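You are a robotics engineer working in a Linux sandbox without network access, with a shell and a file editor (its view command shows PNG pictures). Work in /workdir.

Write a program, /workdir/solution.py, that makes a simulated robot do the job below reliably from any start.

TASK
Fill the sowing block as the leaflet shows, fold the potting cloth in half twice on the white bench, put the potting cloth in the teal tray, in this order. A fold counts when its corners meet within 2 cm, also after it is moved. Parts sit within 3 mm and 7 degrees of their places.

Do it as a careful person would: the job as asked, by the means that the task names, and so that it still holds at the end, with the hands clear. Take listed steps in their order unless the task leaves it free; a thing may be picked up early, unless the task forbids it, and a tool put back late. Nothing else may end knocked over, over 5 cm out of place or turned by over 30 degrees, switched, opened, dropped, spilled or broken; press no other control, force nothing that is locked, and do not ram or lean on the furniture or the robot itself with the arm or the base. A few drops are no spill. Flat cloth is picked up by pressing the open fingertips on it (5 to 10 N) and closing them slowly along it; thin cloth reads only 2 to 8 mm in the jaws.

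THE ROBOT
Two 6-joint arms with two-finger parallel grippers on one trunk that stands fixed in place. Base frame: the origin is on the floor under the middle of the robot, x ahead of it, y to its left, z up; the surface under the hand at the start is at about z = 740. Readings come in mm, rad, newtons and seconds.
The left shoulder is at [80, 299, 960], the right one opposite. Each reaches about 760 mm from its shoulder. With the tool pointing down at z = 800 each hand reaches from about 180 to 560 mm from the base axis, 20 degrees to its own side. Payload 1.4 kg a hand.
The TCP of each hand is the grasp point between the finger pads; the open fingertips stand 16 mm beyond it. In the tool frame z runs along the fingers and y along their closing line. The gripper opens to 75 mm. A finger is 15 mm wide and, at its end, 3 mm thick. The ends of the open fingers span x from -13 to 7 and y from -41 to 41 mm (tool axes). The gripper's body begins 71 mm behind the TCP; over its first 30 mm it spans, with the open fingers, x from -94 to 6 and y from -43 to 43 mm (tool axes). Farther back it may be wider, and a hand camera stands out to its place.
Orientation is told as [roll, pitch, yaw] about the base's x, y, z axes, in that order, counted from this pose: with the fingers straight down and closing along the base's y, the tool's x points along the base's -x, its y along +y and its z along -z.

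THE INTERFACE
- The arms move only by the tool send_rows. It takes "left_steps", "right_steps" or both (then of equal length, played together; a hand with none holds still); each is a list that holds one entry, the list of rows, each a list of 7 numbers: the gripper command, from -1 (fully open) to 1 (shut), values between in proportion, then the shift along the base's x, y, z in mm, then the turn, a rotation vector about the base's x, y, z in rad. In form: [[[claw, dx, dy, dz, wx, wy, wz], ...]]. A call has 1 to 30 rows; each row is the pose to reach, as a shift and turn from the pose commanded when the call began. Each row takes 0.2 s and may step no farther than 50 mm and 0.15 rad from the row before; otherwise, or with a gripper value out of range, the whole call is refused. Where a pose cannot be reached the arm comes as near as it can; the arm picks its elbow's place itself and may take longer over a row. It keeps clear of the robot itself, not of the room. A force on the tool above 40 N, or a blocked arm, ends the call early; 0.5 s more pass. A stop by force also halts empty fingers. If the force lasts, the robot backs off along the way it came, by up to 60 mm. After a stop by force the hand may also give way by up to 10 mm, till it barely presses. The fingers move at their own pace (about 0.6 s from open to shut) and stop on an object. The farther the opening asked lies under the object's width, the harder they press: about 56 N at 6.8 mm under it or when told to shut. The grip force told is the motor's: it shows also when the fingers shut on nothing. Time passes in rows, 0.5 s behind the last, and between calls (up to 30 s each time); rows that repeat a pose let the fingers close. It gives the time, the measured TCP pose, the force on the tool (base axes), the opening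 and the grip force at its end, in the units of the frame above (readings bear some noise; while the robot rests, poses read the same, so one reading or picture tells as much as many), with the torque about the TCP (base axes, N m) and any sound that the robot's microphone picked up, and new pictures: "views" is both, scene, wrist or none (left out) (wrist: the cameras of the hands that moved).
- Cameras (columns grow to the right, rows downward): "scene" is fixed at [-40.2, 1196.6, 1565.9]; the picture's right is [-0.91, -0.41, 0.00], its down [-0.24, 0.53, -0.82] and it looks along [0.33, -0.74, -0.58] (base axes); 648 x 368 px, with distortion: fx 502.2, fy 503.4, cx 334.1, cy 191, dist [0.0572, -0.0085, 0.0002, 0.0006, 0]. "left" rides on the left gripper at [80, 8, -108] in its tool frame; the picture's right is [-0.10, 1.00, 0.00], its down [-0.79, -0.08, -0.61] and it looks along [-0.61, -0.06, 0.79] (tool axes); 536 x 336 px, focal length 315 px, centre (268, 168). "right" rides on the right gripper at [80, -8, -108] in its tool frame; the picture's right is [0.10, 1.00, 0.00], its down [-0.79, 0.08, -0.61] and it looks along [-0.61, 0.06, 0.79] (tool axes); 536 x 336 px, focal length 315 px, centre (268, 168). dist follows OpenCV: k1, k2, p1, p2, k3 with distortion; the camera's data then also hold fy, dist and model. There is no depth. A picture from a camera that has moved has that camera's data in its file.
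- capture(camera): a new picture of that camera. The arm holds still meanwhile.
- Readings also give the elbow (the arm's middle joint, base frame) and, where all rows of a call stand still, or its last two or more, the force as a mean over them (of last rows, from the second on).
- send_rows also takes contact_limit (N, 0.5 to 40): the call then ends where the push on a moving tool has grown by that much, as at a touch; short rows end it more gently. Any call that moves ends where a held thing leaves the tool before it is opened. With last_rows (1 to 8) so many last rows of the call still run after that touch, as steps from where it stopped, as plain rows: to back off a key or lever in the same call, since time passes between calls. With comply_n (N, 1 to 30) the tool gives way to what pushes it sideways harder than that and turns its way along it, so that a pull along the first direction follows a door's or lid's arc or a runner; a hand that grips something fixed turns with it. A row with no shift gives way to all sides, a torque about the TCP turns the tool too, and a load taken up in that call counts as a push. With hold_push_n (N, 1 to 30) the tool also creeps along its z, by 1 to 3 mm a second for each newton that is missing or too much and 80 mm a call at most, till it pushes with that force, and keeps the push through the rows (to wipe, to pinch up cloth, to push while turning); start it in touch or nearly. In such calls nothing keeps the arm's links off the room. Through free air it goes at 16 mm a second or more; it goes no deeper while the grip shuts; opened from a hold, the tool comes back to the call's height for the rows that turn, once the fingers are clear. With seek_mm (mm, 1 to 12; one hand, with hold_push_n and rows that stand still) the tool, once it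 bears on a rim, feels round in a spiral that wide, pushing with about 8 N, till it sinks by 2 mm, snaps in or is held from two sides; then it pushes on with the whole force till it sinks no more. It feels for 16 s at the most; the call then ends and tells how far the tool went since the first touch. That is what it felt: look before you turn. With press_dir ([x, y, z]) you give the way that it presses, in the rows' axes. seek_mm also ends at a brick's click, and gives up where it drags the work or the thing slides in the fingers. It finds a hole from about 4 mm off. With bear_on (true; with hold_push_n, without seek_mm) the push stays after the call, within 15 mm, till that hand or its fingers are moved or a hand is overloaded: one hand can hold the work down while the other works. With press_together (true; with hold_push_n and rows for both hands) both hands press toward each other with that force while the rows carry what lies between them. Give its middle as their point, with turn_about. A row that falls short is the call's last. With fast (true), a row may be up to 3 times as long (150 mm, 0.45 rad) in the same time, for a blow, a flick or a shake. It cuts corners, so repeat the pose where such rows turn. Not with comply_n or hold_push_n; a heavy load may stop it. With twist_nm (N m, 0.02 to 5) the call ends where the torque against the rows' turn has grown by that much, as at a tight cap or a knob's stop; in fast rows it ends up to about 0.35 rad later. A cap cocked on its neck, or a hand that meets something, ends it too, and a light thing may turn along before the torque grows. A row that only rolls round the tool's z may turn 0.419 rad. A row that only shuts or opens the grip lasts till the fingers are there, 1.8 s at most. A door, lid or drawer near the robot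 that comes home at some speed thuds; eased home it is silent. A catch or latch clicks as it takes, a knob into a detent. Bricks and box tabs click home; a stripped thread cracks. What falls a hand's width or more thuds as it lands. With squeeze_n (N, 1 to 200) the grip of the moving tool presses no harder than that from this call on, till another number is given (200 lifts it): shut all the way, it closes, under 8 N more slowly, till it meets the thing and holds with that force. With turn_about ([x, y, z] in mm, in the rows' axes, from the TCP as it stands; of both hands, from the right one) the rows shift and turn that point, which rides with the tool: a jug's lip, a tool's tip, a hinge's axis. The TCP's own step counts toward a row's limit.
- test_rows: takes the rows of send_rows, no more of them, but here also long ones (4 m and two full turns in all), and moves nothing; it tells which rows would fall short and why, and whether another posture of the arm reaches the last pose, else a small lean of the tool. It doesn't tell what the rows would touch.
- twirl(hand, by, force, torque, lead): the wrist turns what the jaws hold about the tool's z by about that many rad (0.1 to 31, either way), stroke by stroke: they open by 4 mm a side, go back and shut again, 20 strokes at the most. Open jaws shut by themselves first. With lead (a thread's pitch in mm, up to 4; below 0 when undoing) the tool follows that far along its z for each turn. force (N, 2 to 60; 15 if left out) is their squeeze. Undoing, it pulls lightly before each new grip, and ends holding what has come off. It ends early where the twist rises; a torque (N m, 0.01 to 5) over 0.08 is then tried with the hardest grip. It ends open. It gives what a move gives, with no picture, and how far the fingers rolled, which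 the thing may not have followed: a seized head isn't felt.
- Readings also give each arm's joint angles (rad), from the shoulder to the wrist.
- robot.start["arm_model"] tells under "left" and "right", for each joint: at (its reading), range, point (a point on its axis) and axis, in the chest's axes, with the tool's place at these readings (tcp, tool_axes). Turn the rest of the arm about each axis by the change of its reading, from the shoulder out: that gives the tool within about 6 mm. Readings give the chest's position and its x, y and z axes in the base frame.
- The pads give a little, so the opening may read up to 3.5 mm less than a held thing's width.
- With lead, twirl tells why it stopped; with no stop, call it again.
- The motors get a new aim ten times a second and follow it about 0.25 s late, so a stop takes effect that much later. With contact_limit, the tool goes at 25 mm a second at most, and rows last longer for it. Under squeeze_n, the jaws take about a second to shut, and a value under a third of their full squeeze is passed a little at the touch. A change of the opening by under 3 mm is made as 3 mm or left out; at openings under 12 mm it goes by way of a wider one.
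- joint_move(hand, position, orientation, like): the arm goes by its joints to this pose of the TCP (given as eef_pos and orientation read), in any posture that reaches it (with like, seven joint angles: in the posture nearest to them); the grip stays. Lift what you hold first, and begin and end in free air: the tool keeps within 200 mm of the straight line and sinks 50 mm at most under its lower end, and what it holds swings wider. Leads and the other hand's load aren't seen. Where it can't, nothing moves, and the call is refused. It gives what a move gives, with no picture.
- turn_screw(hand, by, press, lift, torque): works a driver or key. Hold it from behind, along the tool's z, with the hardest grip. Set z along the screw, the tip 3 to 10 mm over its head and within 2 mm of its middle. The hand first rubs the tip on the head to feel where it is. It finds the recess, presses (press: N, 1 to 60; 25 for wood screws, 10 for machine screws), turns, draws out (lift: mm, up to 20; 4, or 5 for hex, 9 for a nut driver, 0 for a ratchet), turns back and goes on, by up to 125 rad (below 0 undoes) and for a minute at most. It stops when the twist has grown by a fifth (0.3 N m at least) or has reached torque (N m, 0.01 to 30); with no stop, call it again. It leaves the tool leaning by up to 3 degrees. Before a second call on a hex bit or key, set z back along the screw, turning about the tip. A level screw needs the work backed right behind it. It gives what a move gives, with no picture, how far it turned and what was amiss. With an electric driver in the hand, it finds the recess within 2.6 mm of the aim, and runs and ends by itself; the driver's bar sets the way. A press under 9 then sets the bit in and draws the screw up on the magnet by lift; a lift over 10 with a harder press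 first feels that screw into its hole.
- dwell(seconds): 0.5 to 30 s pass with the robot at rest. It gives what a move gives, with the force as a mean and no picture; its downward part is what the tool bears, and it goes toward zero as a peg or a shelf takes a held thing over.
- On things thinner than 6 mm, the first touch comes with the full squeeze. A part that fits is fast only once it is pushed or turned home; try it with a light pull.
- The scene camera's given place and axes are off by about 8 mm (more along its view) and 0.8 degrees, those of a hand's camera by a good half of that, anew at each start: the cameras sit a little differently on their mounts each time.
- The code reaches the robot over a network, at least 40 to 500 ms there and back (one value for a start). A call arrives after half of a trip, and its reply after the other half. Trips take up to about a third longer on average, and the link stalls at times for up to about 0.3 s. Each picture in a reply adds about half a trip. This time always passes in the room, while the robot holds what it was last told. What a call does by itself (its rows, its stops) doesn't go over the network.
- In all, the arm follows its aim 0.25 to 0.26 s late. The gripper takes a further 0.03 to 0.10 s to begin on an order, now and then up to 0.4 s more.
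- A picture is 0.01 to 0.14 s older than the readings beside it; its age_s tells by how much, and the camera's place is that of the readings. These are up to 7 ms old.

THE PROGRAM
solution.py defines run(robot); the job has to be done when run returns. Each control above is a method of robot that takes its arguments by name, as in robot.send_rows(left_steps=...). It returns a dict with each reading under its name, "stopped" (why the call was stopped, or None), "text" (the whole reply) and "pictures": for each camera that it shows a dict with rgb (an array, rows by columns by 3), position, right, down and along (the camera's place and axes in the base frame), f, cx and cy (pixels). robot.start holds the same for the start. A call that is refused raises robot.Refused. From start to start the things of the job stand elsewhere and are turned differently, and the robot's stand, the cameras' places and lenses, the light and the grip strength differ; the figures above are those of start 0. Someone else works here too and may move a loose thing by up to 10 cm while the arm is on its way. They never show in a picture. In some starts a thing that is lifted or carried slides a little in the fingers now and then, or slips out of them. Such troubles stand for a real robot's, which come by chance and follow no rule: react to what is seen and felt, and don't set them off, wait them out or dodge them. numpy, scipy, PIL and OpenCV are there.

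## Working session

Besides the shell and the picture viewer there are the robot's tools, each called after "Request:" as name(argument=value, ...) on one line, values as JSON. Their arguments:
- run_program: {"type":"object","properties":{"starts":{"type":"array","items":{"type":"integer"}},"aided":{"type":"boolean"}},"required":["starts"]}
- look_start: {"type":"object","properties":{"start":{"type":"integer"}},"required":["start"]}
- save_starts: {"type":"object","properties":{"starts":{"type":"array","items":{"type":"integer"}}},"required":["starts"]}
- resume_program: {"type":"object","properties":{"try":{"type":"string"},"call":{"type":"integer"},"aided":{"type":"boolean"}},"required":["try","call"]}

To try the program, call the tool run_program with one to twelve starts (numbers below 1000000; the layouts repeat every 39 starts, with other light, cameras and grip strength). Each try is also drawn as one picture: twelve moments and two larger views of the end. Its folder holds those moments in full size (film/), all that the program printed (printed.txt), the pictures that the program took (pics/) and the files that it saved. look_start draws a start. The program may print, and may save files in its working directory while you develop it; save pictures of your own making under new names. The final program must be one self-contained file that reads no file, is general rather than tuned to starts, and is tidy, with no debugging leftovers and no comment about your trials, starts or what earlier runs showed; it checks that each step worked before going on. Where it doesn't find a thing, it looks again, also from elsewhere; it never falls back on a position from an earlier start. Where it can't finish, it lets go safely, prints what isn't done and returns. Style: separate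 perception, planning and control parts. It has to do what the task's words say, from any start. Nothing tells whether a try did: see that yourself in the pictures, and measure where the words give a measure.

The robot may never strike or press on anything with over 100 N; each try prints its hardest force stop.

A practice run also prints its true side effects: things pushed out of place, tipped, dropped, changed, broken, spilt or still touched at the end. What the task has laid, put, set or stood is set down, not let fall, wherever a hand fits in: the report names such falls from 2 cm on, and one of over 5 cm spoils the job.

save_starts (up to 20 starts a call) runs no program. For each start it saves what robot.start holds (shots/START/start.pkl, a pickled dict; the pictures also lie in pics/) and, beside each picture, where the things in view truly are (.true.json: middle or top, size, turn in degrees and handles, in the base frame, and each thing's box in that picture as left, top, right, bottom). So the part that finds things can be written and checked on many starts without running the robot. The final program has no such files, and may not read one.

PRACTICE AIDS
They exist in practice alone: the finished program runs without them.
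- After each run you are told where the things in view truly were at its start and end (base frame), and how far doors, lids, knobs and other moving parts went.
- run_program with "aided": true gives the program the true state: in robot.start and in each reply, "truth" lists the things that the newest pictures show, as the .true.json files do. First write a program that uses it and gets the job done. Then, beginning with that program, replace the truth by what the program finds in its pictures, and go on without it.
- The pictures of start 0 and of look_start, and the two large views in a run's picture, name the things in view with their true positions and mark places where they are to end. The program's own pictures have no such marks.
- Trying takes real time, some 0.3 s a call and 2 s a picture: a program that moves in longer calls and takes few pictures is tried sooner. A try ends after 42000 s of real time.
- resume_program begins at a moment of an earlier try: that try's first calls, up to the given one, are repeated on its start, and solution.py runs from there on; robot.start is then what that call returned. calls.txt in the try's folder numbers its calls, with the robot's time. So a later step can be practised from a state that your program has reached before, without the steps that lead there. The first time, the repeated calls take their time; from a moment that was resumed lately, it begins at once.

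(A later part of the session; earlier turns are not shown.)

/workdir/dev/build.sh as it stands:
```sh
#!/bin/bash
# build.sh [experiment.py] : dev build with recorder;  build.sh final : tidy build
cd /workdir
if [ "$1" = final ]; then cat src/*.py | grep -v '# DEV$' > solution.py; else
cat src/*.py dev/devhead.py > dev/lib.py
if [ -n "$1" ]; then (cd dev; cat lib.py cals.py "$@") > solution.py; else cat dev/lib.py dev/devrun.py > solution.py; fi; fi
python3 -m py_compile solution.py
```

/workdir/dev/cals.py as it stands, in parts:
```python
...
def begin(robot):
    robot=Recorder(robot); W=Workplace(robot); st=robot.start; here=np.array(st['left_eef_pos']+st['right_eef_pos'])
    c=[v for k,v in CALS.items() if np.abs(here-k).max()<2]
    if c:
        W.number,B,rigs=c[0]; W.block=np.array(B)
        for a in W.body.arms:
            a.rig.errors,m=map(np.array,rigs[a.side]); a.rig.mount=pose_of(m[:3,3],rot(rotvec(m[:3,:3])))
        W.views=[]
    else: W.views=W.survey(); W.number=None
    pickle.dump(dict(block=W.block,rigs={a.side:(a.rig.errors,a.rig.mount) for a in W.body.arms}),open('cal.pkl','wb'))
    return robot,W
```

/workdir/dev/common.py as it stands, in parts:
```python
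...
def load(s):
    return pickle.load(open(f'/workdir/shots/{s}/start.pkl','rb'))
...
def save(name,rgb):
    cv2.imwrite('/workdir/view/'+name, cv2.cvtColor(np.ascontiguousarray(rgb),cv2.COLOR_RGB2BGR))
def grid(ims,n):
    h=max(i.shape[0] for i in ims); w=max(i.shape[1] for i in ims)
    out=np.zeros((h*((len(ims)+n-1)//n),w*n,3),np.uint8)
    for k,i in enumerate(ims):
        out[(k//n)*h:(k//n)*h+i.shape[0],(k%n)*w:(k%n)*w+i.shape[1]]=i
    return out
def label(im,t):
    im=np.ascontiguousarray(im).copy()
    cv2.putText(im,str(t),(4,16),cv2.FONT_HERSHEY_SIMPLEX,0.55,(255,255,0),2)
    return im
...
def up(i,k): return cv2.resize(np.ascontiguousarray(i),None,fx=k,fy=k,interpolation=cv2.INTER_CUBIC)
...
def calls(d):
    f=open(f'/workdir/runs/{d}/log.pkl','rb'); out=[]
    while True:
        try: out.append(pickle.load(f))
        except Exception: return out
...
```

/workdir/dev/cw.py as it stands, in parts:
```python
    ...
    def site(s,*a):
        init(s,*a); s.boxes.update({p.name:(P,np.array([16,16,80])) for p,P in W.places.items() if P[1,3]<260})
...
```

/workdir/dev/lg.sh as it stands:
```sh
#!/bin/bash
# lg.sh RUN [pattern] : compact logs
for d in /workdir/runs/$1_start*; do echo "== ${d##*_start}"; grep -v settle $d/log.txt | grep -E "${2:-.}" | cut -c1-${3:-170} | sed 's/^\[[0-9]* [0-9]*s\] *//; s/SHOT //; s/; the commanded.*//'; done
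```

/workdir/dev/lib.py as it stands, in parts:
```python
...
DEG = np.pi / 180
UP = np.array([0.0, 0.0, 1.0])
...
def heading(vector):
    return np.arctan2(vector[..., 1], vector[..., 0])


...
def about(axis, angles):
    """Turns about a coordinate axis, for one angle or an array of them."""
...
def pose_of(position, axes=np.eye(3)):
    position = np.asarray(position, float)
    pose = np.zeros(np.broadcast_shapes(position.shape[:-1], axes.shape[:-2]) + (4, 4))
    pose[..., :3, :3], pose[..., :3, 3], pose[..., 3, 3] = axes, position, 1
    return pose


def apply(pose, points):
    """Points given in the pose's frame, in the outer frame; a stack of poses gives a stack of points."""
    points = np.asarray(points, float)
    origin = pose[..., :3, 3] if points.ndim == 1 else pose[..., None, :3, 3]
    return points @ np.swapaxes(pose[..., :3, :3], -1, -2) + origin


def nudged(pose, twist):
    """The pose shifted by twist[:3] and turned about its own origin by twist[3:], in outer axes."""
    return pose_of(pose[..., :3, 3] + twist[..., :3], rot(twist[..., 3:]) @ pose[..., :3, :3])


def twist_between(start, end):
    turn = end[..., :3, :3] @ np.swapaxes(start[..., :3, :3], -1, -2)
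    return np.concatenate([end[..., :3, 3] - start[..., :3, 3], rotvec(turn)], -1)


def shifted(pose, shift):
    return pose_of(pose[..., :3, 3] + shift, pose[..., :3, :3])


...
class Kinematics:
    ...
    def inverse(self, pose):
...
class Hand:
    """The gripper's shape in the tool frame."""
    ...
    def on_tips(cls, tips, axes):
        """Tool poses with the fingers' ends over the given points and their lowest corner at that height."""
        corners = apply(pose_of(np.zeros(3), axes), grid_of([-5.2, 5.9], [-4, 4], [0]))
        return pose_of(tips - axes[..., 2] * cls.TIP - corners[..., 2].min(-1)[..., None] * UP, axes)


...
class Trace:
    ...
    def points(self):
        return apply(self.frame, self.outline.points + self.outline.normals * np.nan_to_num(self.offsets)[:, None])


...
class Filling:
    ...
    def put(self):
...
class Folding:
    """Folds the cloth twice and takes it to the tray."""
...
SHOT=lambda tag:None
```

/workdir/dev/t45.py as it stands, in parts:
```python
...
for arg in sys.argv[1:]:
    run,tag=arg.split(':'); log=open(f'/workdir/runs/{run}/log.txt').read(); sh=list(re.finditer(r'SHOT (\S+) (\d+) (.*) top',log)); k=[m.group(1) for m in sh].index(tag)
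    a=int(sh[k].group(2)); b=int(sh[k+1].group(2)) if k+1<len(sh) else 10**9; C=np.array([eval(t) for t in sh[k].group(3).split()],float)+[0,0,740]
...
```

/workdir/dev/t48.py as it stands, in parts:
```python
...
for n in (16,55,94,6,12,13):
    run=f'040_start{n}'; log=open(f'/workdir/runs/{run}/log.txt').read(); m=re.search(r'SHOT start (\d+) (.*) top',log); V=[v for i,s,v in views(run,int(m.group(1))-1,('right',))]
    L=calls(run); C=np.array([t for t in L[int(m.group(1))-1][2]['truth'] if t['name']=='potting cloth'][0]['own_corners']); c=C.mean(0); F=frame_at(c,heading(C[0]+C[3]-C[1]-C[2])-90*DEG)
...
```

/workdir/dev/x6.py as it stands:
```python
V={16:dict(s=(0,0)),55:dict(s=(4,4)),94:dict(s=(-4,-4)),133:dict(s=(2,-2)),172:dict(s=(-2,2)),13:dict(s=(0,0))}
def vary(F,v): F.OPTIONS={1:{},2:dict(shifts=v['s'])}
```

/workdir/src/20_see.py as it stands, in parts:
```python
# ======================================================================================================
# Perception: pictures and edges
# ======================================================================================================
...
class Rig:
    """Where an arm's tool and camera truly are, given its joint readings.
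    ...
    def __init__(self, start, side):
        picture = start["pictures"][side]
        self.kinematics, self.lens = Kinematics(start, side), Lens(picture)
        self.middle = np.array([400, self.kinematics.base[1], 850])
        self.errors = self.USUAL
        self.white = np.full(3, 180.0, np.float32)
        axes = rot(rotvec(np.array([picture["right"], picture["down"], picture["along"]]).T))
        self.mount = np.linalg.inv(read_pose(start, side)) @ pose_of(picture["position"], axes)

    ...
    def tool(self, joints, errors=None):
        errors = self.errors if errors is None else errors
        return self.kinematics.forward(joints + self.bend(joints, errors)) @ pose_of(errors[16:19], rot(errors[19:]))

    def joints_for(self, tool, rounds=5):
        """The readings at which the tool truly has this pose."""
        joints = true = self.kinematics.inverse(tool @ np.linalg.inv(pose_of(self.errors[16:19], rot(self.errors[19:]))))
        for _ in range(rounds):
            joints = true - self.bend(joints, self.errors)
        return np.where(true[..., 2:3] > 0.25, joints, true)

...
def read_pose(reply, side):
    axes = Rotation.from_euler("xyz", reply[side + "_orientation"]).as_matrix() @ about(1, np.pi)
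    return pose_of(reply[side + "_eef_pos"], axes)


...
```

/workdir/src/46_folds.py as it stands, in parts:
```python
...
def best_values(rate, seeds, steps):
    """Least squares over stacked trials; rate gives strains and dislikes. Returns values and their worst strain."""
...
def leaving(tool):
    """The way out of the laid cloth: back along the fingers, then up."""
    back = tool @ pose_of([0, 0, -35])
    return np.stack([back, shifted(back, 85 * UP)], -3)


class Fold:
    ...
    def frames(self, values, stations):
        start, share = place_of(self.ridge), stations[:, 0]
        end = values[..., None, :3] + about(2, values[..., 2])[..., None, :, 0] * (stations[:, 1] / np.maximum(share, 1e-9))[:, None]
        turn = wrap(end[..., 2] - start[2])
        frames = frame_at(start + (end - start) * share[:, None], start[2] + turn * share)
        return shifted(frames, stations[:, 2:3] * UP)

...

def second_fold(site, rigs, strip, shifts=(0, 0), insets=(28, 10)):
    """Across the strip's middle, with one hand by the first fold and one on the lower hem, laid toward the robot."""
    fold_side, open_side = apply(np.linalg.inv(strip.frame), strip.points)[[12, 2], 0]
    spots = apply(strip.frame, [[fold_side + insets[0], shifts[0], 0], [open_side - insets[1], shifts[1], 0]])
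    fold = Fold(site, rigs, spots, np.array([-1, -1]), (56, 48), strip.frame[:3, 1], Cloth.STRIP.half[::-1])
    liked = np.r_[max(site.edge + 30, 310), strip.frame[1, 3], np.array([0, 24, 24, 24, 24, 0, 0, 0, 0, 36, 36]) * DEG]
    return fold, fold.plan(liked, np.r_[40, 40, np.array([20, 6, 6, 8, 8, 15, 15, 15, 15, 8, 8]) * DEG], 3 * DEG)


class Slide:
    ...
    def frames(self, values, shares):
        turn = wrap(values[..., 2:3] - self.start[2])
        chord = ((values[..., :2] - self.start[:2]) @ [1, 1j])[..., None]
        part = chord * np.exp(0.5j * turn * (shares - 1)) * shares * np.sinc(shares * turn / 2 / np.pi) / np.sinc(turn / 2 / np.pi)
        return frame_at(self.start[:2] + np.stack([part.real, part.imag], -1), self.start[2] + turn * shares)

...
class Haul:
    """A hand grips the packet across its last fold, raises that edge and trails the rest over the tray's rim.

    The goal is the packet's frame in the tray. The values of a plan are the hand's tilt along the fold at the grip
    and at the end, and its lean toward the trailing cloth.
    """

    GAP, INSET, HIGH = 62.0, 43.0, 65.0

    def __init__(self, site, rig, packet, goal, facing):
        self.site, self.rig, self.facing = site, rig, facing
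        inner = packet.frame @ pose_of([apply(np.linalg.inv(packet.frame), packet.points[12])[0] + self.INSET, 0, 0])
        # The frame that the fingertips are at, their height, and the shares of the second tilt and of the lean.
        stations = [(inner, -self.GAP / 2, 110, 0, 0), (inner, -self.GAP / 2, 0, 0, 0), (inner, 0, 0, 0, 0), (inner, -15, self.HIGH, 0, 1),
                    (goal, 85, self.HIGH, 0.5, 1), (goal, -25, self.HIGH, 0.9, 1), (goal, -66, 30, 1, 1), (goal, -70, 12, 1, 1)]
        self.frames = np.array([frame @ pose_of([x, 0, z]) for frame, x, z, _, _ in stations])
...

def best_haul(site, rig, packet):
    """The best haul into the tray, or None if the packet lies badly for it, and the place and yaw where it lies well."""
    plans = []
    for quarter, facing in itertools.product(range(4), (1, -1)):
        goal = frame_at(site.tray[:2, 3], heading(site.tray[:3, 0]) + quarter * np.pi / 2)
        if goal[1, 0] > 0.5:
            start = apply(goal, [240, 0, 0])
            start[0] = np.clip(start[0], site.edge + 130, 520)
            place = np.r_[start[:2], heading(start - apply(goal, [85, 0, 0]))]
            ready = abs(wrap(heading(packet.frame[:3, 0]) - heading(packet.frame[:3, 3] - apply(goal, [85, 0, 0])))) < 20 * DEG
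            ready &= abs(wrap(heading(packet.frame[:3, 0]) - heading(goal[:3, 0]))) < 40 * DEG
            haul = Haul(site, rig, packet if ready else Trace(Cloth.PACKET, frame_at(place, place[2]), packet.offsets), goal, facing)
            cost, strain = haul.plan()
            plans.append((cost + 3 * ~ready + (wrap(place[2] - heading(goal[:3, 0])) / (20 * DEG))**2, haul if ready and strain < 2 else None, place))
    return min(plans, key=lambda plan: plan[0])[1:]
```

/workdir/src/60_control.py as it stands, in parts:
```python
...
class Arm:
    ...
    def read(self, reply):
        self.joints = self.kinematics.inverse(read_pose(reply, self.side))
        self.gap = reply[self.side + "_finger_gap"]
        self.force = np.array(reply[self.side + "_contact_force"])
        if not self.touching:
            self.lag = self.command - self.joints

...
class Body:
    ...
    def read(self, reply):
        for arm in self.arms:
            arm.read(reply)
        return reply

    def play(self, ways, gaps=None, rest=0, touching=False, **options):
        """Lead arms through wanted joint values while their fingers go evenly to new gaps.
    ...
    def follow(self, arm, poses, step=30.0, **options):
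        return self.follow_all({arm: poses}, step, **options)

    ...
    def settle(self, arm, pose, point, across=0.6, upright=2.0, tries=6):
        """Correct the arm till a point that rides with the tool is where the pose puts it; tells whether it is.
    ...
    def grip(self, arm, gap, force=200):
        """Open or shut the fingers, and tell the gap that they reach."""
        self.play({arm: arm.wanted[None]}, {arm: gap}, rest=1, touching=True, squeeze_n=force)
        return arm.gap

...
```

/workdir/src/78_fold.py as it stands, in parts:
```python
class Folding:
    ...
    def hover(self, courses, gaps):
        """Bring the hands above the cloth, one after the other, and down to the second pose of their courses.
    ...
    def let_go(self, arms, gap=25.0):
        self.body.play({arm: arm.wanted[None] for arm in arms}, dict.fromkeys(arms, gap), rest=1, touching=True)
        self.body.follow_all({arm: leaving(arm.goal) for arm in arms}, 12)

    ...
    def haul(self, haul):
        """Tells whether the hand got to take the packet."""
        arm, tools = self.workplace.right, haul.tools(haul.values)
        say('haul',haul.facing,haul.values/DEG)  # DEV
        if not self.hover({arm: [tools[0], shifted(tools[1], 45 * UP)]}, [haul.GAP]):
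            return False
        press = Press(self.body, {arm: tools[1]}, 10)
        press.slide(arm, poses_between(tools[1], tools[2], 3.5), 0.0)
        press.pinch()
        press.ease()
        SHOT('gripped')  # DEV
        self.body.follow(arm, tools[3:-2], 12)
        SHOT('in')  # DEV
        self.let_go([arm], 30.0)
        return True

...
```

```bash
cd /workdir
dev/lg.sh 041 'RESULT|STOP|SHOT (hang)' 150 | sed 's/RESULT //; s/^hang.* top/   top/'
```

```text
== 13
{'s': (0, 0)}
O start 0 at 557 -45 6 | -170,162 -171,-161 171,-168 172,155
O slid 0 at 468 -38 -2 | -171,162 -171,-158 172,-165 172,157
   top 208 g 2.2 2.1
S fold 11 at 378 -42 178 | 85,-168 81,156 76,161 76,-163
S slid 11 at 484 -1 -93 | 87,-167 82,157 78,161 78,-161
   top 206 g 2.5 2.5
P fold 21 at 369 7 0 | 69,-91 75,-77 83,-76 79,-81
P slid 20 at 526 -111 121 | 69,-92 74,-78 82,-77 79,-82
P tray 29 at 610 -360 90 | 66,-90 62,-62 82,-69 80,-78
== 133
{'s': (2, -2)}
O start 0 at 375 -91 6 | -170,165 -173,-159 169,-167 172,156
   top 210 g 2.0 2.0
S fold 12 at 348 -55 -179 | 87,-169 85,155 79,161 77,-162
S slid 12 at 416 18 -112 | 80,-167 83,158 77,163 70,-160
S slid 13 at 413 -18 -97 | 87,-163 83,156 78,161 76,-157
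   top 205 g 2.2 2.0
P fold 72 at 380 -1 -3 | 34,-18 70,-48 83,-70 77,-71
P slid 66 at 515 -228 87 | 40,-21 69,-53 83,-72 78,-74
P tray 51 at 492 -464 81 | 48,-34 63,-39 83,-68 81,-74
== 16
{'s': (0, 0)}
O start 0 at 374 -91 6 | -170,165 -172,-159 171,-167 172,157
   top 209 g 2.2 1.9
S fold 12 at 346 -54 -179 | 87,-167 81,157 78,161 76,-161
S slid 13 at 403 -2 -103 | 88,-166 82,158 81,162 75,-162
S slid 12 at 407 -18 -92 | 90,-161 83,154 81,158 79,-158
   top 198 g 2.4 1.9
P fold 27 at 380 -5 4 | 61,-66 71,-69 82,-79 79,-86
P slid 25 at 515 -225 87 | 61,-69 70,-70 83,-77 80,-86
P tray 25 at 495 -465 79 | 81,-57 62,-72 82,-74 81,-83
== 172
{'s': (-2, 2)}
O start 0 at 373 -92 6 | -169,166 -171,-158 171,-167 174,157
   top 210 g 1.9 2.3
S fold 12 at 345 -52 -179 | 86,-168 82,155 79,159 75,-163
S slid 12 at 413 13 -110 | 76,-166 80,158 77,161 65,-161
S slid 13 at 411 -17 -96 | 88,-164 82,156 79,160 76,-159
   top 205 g 2.7 2.3
P fold 16 at 365 12 4 | 70,-88 76,-83 81,-78 79,-80
P slid 16 at 525 -217 77 | 73,-84 79,-79 84,-73 82,-75
P tray 26 at 492 -469 81 | 77,-88 64,-66 86,-74 86,-78
== 55
{'s': (4, 4)}
O start 0 at 374 -91 6 | -169,165 -172,-159 170,-167 173,157
   top 210 g 2.0 2.0
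S fold 12 at 346 -55 -179 | 87,-168 83,156 80,160 76,-163
S slid 13 at 414 17 -110 | 79,-165 82,159 78,163 68,-158
S slid 13 at 415 -20 -93 | 87,-166 81,155 78,160 75,-161
   top 207 g 6.8 2.8
P fold 44 at 374 4 5 | 67,-105 80,-67 82,-63 77,-91
P slid 45 at 524 -209 73 | 69,-101 82,-62 83,-59 80,-87
P tray 48 at 493 -465 83 | 76,-97 67,-50 85,-56 80,-85
== 94
{'s': (-4, -4)}
O start 0 at 375 -91 6 | -171,165 -173,-159 170,-167 171,157
   top 210 g 1.9 2.2
S fold 13 at 347 -52 -180 | 89,-167 84,157 77,161 78,-161
S slid 13 at 413 3 -103 | 84,-166 84,157 78,162 73,-161
S slid 13 at 409 -15 -93 | 89,-164 86,153 79,158 77,-159
STOP stopped in row 2 (left hand): the held thing left the tool
   top 196 g 2.2 2.9
P fold 22 at 381 -3 0 | 74,-91 80,-79 85,-71 81,-81
P slid 23 at 515 -236 89 | 77,-88 82,-75 87,-67 84,-77
P tray 34 at 489 -470 86 | 81,-95 66,-65 86,-67 83,-79
```

```bash
cd /workdir && dev/lg.sh 041 'OFFS|unmoved' 150 | sed -n '1,14p'; grep -h OFFS runs/041_start*/log.txt | grep "OFFS S" | cut -d' ' -f5-
```

```text
== 13
OFFS O 1 2 1 -1 -1 | 0 0 1 1 2 | 0 1 0 1 1 | 1 1 1 0 1
unmoved [] 9
OFFS O 1 3 3 1 0 | -1 -1 0 0 -1 | 2 2 0 1 2 | -2 -1 - 0 0
unmoved [] 23
OFFS S 2 1 8 -1 0 | 0 0 -1 0 2 | 6 2 -2 -1 7 | -1 -2 -1 4 7
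unmoved [] 14
OFFS S 3 1 6 -3 -1 | -1 -2 -2 0 4 | 3 1 -3 0 1 | -6 -3 -2 2 5
unmoved [] 30
OFFS P 0 1 0 1 -6 | 0 0 0 -3 -15 | -13 0 1 2 -2 | -4 -2 -3 3 -1
unmoved [] 17
OFFS P -1 1 2 2 -4 | 3 2 -3 -5 -15 | -13 -2 3 4 1 | -2 0 -2 3 -1
unmoved [] 13
OFFS P -1 1 0 -1 -5 | -5 -2 -1 -2 -6 | -7 0 -4 7 -3 | -5 -4 -6 0 -3
2 1 8 -1 0 | 0 0 -1 0 2 | 6 2 -2 -1 7 | -1 -2 -1 4 7
3 1 6 -3 -1 | -1 -2 -2 0 4 | 3 1 -3 0 1 | -6 -3 -2 2 5
5 0 - -2 2 | 0 1 1 2 3 | 2 2 -2 -1 3 | 0 0 1 4 8
-2 -1 11 1 1 | 2 1 -2 -2 -3 | 9 1 -4 0 - | - -15 -8 0 7
5 -1 6 -2 2 | -2 -3 -4 -2 3 | 1 3 0 2 -3 | -4 -3 -3 -1 2
5 1 7 0 0 | -1 -1 -1 0 2 | 4 2 - -1 5 | -2 -2 -1 2 5
4 1 7 -1 0 | 0 -1 -2 0 1 | 6 1 -2 0 4 | -4 -2 -2 2 7
8 0 7 -1 2 | -4 -4 -5 -1 1 | 5 3 1 1 0 | -4 -3 -4 -2 1
4 1 7 0 -1 | -2 -2 -1 1 2 | 4 2 -1 -1 2 | -4 -3 -2 2 6
-4 -1 8 0 -1 | 1 0 -2 -1 -1 | 7 -1 -5 -1 - | - -19 -11 -1 5
5 0 7 -1 1 | -2 -2 -3 -2 1 | 3 1 -1 2 0 | -10 -5 -4 -1 3
4 1 8 -1 0 | -1 0 -1 1 3 | 5 4 0 -1 4 | -1 -1 -1 3 7
-1 0 - 2 1 | 3 -1 -4 -4 -2 | 5 1 -3 0 - | - -21 -11 -3 4
6 2 9 0 1 | -1 -2 -3 -1 1 | 6 4 1 3 0 | -4 -3 -3 0 3
6 1 6 -2 1 | -1 0 -1 1 1 | 2 3 -1 -1 3 | -1 -2 -1 2 6
2 -1 7 -1 1 | 0 0 -3 -3 3 | 1 1 -2 1 - | - -8 -5 0 5
6 0 6 -2 3 | -4 -4 -5 -2 5 | 3 2 1 2 -2 | -5 -3 -4 -1 2
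```

```bash
cd /workdir/dev && cat > t49.py <<'EOF'
"""t49.py RUN_startN TAG[:cam]... : pictures taken at SHOT tags (cam l/r/s), side by side for several runs given as a,b"""
from common import *; import re,sys
ims=[]; tags=sys.argv[2:]
for run in sys.argv[1].split(','):
    log=open(f'/workdir/runs/{run}/log.txt').read(); L=calls(run)
    for t in tags:
        tag,cam=t.split(':'); k=-1
        if tag[-1].isdigit(): tag,k=tag[:-1],int(tag[-1])-1
        m=[m for m in re.finditer(r'SHOT (\S+) (\d+) (.*) top',log) if m.group(1)==tag][k]; n=int(m.group(2))
        if cam=='s':
            p=L[n][2]['pictures']['scene']; C=np.array([eval(q) for q in m.group(3).split()],float).mean(0)+[0,0,770]; r=[x for x in L[:n] if 'right_eef_pos' in x[2]][-1][2]
            if tag in('pinched','hang','laid','gripped','in'): C=(C+np.r_[r['right_eef_pos']])/2
            v=C-p['position']; u=(p['cx']+p['f']*(v@p['right'])/(v@p['along']),p['cy']+p['f']*(v@p['down'])/(v@p['along'])); im=up(cv2.getRectSubPix(p['rgb'],(134,84),u),3)
        else: im=cv2.resize(L[n+(1 if cam=='l' else 2)][2]['pictures']['left' if cam=='l' else 'right']['rgb'][::-1,::-1].copy(),(402,252),interpolation=cv2.INTER_AREA)
        ims.append(label(im,run.replace('_start','/')+' '+t))
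save('a.png',grid(ims,min(4,len(tags)) if len(tags)>1 else 4))
EOF
python3 t49.py 041_start172,041_start13,041_start133 pinched2:r hang2:r gripped:r in:r; ./lg.sh 041 'SHOT (gripped|in|tray|slid)|haul' 150 | sed -n '/== 172/,/== 55/p' | tail -6
```

```text
slid 208 623,-165,1 620,-158,6 615,-152,4 617,-154,1 top 29 g 24.3 0.0
haul -1 [12.13 14.58 23.17]
gripped 230 619,-149,1 599,-156,6 609,-135,4 611,-138,1 top 40 g 24.3 3.0
in 236 591,-408,5 567,-416,10 578,-396,8 582,-397,5 top 48 g 24.3 2.7
tray 251 591,-407,5 567,-416,10 578,-396,8 582,-396,5 top 41 g 24.3 0.0
== 55
```

View /workdir/view/a.png

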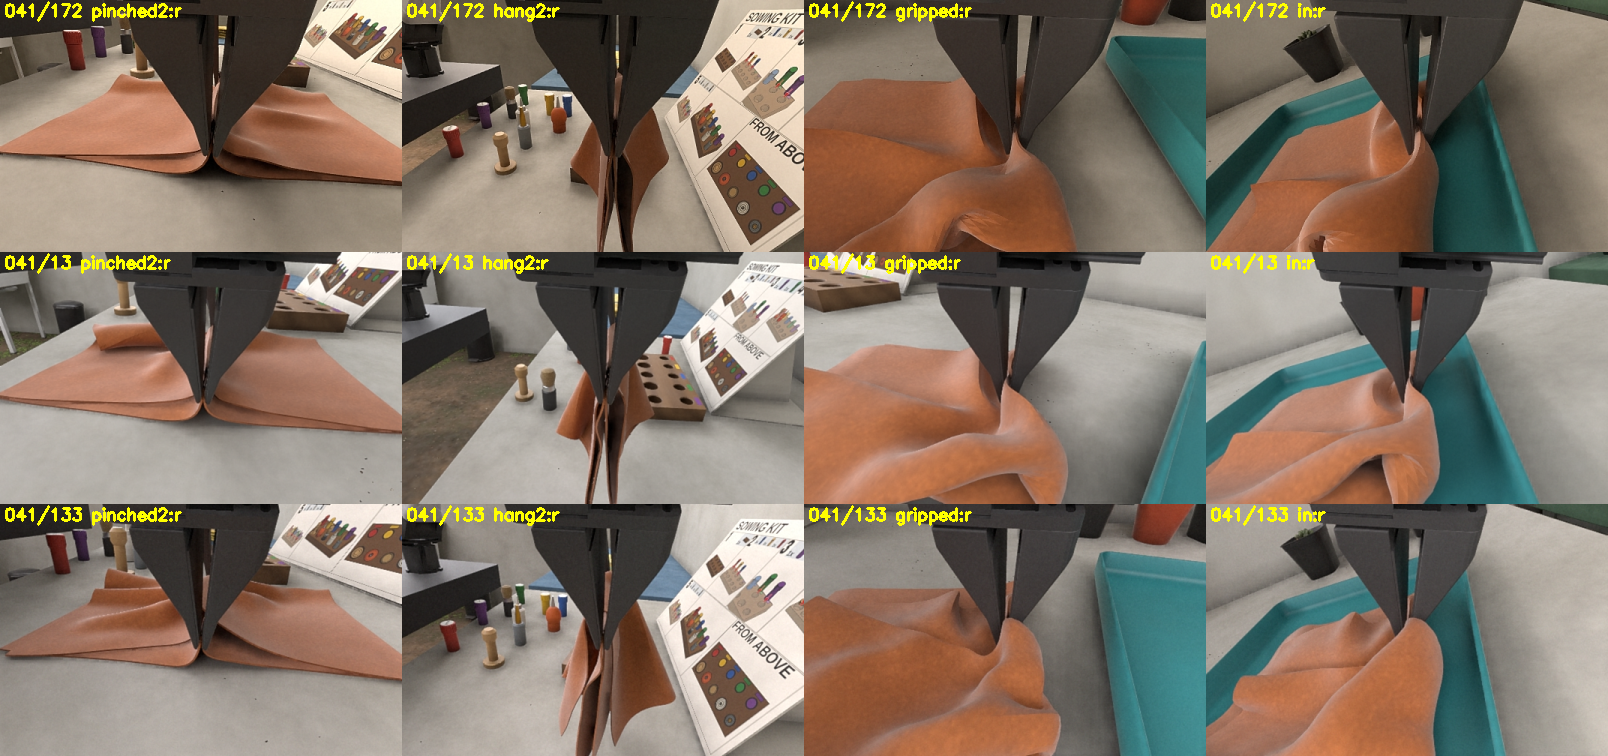

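```bash
cd /workdir/dev && cat > t50.py <<'EOF'
"""t50.py RUN: fold 2 stage by stage, corners relative to the open-edge hand (x toward the far end, y toward the tube)"""
from t38 import *; import re,sys,glob
for d in sorted(glob.glob(f'/workdir/runs/{sys.argv[1]}_start*')):
    run=d.split('/')[-1]; log=open(d+'/log.txt').read(); L=calls(run); c=pickle.load(open(d+'/cal.pkl','rb')); st=L[0][2]; rigs={}
    for s in('left','right'): rigs[s]=Rig(st,s); rigs[s].errors,rigs[s].mount=c['rigs'][s]
    sh=list(re.finditer(r'SHOT (\S+) (\d+) (.*) top',log)); ks=[i for i,m in enumerate(sh) if m.group(1)=='pinched']
    if len(ks)<2: continue
    k=ks[-1]; out=[]; F=None
    for i in (k,k-1,k+1,k+2):
        n=int(sh[i].group(2)); r=L[n-1][2]; C=np.array([t for t in L[n][2].get('truth',r['truth']) if t['name']=='potting cloth'][0]['own_corners'])
        if i!=k-1: a,b=(apply(rigs[s].tool(rigs[s].kinematics.inverse(read_pose(r,s))),[0,0,16]) for s in('left','right')); F=pose_of(b*[1,1,0]+740*UP,about(2,heading(a-b)-np.pi/2))
        D=apply(np.linalg.inv(F),C)
        if i==k+1: D[:,0]=b[2]-740-D[:,2]
        out.append(' '.join('%d,%d'%tuple(np.round(p[:2])) for p in D[[0,3,1,2]]))
    print(run[9:].rjust(3),'|'.join(out[j].ljust(29) for j in (1,0,2,3)),'%.0f'%np.linalg.norm(a-b))
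EOF
python3 t50.py 041
```

```text
 13 -168,-7 -162,2 156,-5 160,-2 |-144,2 -141,1 137,5 142,7    |144,-9 149,-2 137,7 150,10   |134,-7 143,3 139,7 147,9      128
133 -160,-14 -153,-3 159,-1 165,4|-128,-10 -139,-2 127,-4 143,-2|152,52 146,2 135,31 151,2    |100,53 141,-3 134,21 146,-2   133
 16 -162,-10 -158,1 153,-2 157,0 |-138,1 -142,-1 130,9 142,7   |152,25 147,-5 135,18 150,7   |126,15 145,-4 137,13 147,3    132
172 -165,-4 -160,7 155,-4 159,-2 |-140,3 -141,10 142,10 142,10 |145,8 149,13 140,16 148,18   |136,4 144,13 142,9 147,16     132
 55 -172,-6 -167,6 149,0 154,3   |-146,-7 -145,3 142,19 142,20 |150,1 150,4 144,32 147,35    |134,-19 143,-5 145,20 146,23  136
 94 -157,-12 -151,0 161,-2 165,4 |-144,-13 -140,-5 141,0 143,2 |148,-8 148,-2 142,3 150,9    |136,-23 143,-13 141,-10 147,-3 131
```

```bash
cd /workdir && python3 - <<'EOF'
def sub(path,a,b,count=1):
    s=open(path).read(); assert a in s,(path,a); open(path,'w').write(s.replace(a,b,count))
p='/workdir/src/46_folds.py'; s=open(p).read(); a=s.index('    GAP, INSET, HIGH'); b=s.index('def best_haul')
s=s[:a]+'''    GAP, HIGH = 50.0, 65.0
    LEAN, BITE, SIDE = 40 * DEG, (-6, 20), 0

    def __init__(self, site, rig, packet, goal, facing):
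        self.site, self.rig, self.facing = site, rig, facing
        fold = packet.frame @ pose_of([apply(np.linalg.inv(packet.frame), packet.points[12])[0], self.SIDE, 0])
        goal = goal @ pose_of([0, self.SIDE, 0])
        # The frame, x and height of the lower fingertip, the gap, and the share of the second tilt and lean.
        stations = [(fold, self.BITE[0] - 25, 110, self.GAP, 0), (fold, self.BITE[0] - 20, 35, self.GAP, 0), (fold, self.BITE[0], 1, self.GAP, 0),
                    (fold, self.BITE[1], 1, 0, 0), (fold, 0, self.HIGH, 0, 0.1), (goal, 85, self.HIGH, 0, 0.5), (goal, -25, self.HIGH, 0, 0.9),
                    (goal, -66, 30, 0, 1), (goal, -70, 12, 0, 1)]
        self.frames = np.array([frame @ pose_of([x, 0, z]) for frame, x, z, _, _ in stations])
        self.gaps, self.shares = np.array([station[3:] for station in stations]).T

    def tools(self, values):
        tilt, lean = (values[..., k:k + 1] + (values[..., k + 1:k + 2] - values[..., k:k + 1]) * self.shares for k in (0, 2))
        leaning = self.frames[:, :3, :3] @ about(1, -lean)
        tips = self.frames[:, :3, 3] + leaning[..., 0] * self.gaps[:, None] / 2
        tools = Hand.on_tips(tips, leaning @ about(2, self.facing * np.pi / 2) @ about(1, np.pi - tilt))
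        return np.concatenate([tools, leaving(tools[..., -1, :, :])], -3)

    def plan(self):
        """Gives the cost and the worst strain of the best plan."""
        def rate(values):
            tools = self.tools(values)
            strains = [self.site.strains(self.rig, tools[:, :3], self.GAP)[0], self.site.strains(self.rig, tools[:, 3:], 20, ("block", "leaflet"))[0]]
            return np.concatenate(strains, 1), np.c_[(values - liked) / leeway, (values[:, 1] - values[:, 0]) / (15 * DEG)]

        liked, leeway = np.array([0, 0, self.LEAN, 28 * DEG]), np.array([25, 25, 3, 10]) * DEG
        self.values, strain = best_values(rate, [liked, liked + leeway * [1, 1, 0, -1]], leeway)
        return sum((part**2).sum() for part in rate(self.values[None])), strain


'''+s[b:]; open(p,'w').write(s)
sub(p,'shifts=(0, 0), insets=(28, 10)):','shifts=(-2, -1), insets=(28, 10), gaps=(48, 48), lean=36):')
sub(p,'(56, 48), strip','gaps, strip'); sub(p,'0, 0, 0, 0, 36, 36]','0, 0, 0, 0, lean, lean]')
p='/workdir/src/78_fold.py'; s=open(p).read(); a=s.index('        if not self.hover({arm: [tools[0], shifted'); b=s.index("        SHOT('in')")
s=s[:a]+'''        if not self.hover({arm: tools[:2]}, [haul.GAP]):
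            return False
        self.body.follow(arm, [shifted(tools[2], 5 * UP)], 10, rest=1)
        self.body.settle(arm, shifted(tools[2], 5 * UP), Hand.TIP * UP, 1.5, 2)
        self.body.follow(arm, tools[2:3], 5, touching=True)
        closing = np.array([nudged(tools[2], twist_between(*tools[2:4]) * share) for share in np.linspace(0.1, 1, 10)])
        self.body.play({arm: arm.rig.joints_for(closing)}, {arm: 0.0}, rest=2, touching=True)
        self.body.grip(arm, 0.0)
        SHOT('gripped')  # DEV
        if getattr(self,'trial',0): self.let_go([arm],40.); return True  # DEV
        self.body.follow(arm, tools[4:-2], 12)
'''+s[b:]; open(p,'w').write(s)
EOF
cat > dev/x6.py <<'EOF'
H=dict(A=(40,50,-6,20,0),B=(40,50,-6,10,0),C=(40,50,-6,30,0),D=(25,55,-6,25,0),E=(45,40,-4,15,0),F=(40,50,-6,20,-40),G=(40,50,-6,20,40),I=(40,60,-6,40,0))
V={16:dict(f=(0,-3),i=(28,13),h='AB'),55:dict(f=(0,-3),i=(28,17),h='BC'),94:dict(f=(1,-2),i=(28,16),h='CD'),133:dict(f=(1,-2),i=(22,20),h='DE'),172:dict(f=(0,-1),i=(22,16),h='EF'),
 211:dict(f=(0,-1),i=(28,20),h='FG'),250:dict(f=(0,-3),i=(34,15),h='GI'),13:dict(f=(0,-3),i=(28,15),h='IA'),11:dict(f=(1,-2),i=(28,18),h='AC')}
def vary(F,v):
    F.OPTIONS={1:dict(shifts=v['f']),2:dict(insets=v['i'])}; put=F.put_away
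    def trials():
        for k,h in enumerate(v['h']):
            l,Haul.GAP,a,b,Haul.SIDE=H[h]; Haul.LEAN=l*DEG; Haul.BITE=(a,b); F.trial=k<len(v['h'])-1
            if F.trial:
                fc=F.watch.find_cloth; haul=F.haul
                def once(x): r=haul(x); x.frames[-1]=F.cloth.frame@pose_of([-70,0,0]); return r
                F.haul=once; put(); F.haul=haul
            else: put()
    F.put_away=trials
EOF
cd dev && ./build.sh cw.py x6.py && K=1 python3 fake.py 16 13 11 2>&1 | sed 's/  */ /g' | cut -c1-420
```

```text
16 [ 497. -458. -101.] haul -1 [11.53 16.16 37.66 22.41] |178
13 [ 611. -352. -95.] haul -1 [34.47 27.88 39.61 27.46] |201
11 [ 582. -432. -78.] haul -1 [28.12 41.45 38.64 19.32] |172
```

```bash
cd /workdir && ls dev src && cat dev/x6.py && cat dev/cw.py
```

```text
dev:
_kin_part.py
armarm.pkl
build.sh
calib.pkl
cals.py
clothlib.py
common.py
cw.py
cx.py
cy.py
cz.py
devhead.py
e1.py
e2.py
e3.py
e4.py
e5.py
e6.py
e7.py
errmodel.py
explib.py
explib2.py
fake.py
finger.pkl
fitblock.py
fitfinger.py
fitprof.py
kin.py
layouts.pkl
lg.sh
lib.py
log.txt
mkcal.py
off.py
pic.py
shots.py
show.py
sights.pkl
t1.py
t10.py
t11.py
t12.py
t13.py
t14.py
t15.py
t16.py
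t17.py
t18.py
t19.py
t2.py
t20.py
t21.py
t22.py
t23.py
t24.py
t25.py
t26.py
t27.py
t28.py
t29.py
t3.py
t30.py
t31.py
t32.py
t33.py
t34.py
t35.py
t36.py
t37.py
t38.py
t4.py
t40.py
t41.py
t42.py
t43.py
t44.py
t45.py
t46.py
t47.py
t48.py
t49.py
t5.py
t50.py
t6.py
t7.py
t8.py
t9.py
tags.py
tr.sh
tt.py
x1.py
x2.py
x3.py
x4.py
x5.py
x6.py
x7.py
x8.py

src:
00_head.py
10_things.py
12_parts.py
20_see.py
25_seeparts.py
28_seecloth.py
40_plan.py
44_grasps.py
46_folds.py
60_control.py
64_press.py
70_survey.py
74_fill.py
76_watch.py
78_fold.py
H=dict(A=(40,50,-6,20,0),B=(40,50,-6,10,0),C=(40,50,-6,30,0),D=(25,55,-6,25,0),E=(45,40,-4,15,0),F=(40,50,-6,20,-40),G=(40,50,-6,20,40),I=(40,60,-6,40,0))
V={16:dict(f=(0,-3),i=(28,13),h='AB'),55:dict(f=(0,-3),i=(28,17),h='BC'),94:dict(f=(1,-2),i=(28,16),h='CD'),133:dict(f=(1,-2),i=(22,20),h='DE'),172:dict(f=(0,-1),i=(22,16),h='EF'),
 211:dict(f=(0,-1),i=(28,20),h='FG'),250:dict(f=(0,-3),i=(34,15),h='GI'),13:dict(f=(0,-3),i=(28,15),h='IA'),11:dict(f=(1,-2),i=(28,18),h='AC')}
def vary(F,v):
    F.OPTIONS={1:dict(shifts=v['f']),2:dict(insets=v['i'])}; put=F.put_away
    def trials():
        for k,h in enumerate(v['h']):
            l,Haul.GAP,a,b,Haul.SIDE=H[h]; Haul.LEAN=l*DEG; Haul.BITE=(a,b); F.trial=k<len(v['h'])-1
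            if F.trial:
                fc=F.watch.find_cloth; haul=F.haul
                def once(x): r=haul(x); x.frames[-1]=F.cloth.frame@pose_of([-70,0,0]); return r
                F.haul=once; put(); F.haul=haul
            else: put()
    F.put_away=trials
FARM={16:(309.1,319.4),55:(306.4,332.4),94:(301.1,256.2),133:(279.7,277.1),172:(293.9,264.8),211:(303.7,253.7),250:(324.6,272.0)}
ints=lambda a:' '.join('%d'%round(v) if v==v else '-' for v in np.ravel(a))
def setup(robot):
    global SHOT
    robot,W=begin(robot); F=Folding(W); T=robot.T; F.robot=robot
    F.number=next((k for k,v in FARM.items() if np.abs(np.array(robot.start['left_eef_pos'][:2])-v).max()<1.5),W.number)
    W.places={p:pose_of([*T[p.name]['centre'][:2],BENCH]) for p in PARTS if p.name in T}; init=Site.__init__
    def site(s,*a):
        init(s,*a); s.boxes.update({p.name:(P,np.array([16,16,80])) for p,P in W.places.items() if P[1,3]<260})
    Site.__init__=site
    def shot(tag):
        W.body.read(robot.dwell(seconds=.5)); robot.capture(camera='scene'); t=T['potting cloth']; C=np.array(t['own_corners']); n=_CLOCK[0]
        if tag in('pinched','hang','laid','gripped','in'):
            for a in W.body.arms: robot.capture(camera=a.side)
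        say('SHOT',tag,n,' '.join('%d,%d,%d'%tuple(c-[0,0,740]) for c in C),'top',int(t['top_z']-740),'g',W.left.gap,W.right.gap)
        if tag in('start','slid','fold','tray'):
            c=F.cloth; D=apply(np.linalg.inv(c.frame),C)[:,:2]; kind={Cloth.OPEN:'O',Cloth.STRIP:'S',Cloth.PACKET:'P'}[c.outline]
            d=lambda i,j:np.linalg.norm(C[i]-C[j]); sp=0 if kind=='O' else max(d(0,3),d(1,2)) if kind=='S' else max(d(i,j) for i in range(4) for j in range(4))
            say('RESULT',kind,tag,round(sp),'at',ints(place_of(c.frame)/[1,1,DEG]),'|',' '.join('%d,%d'%tuple(np.round(p)) for p in D)); say('OFFS',kind,' | '.join(map(ints,c.offsets.reshape(4,5))))
    SHOT=shot; return F
def run(robot):
    F=setup(robot); v=dict(V[F.number]); say('RESULT',v); vary(F,v)
    try: F.run()
    except Exception: say('RESULT FAILED',traceback.format_exc()[-300:]); SHOT('end')
```

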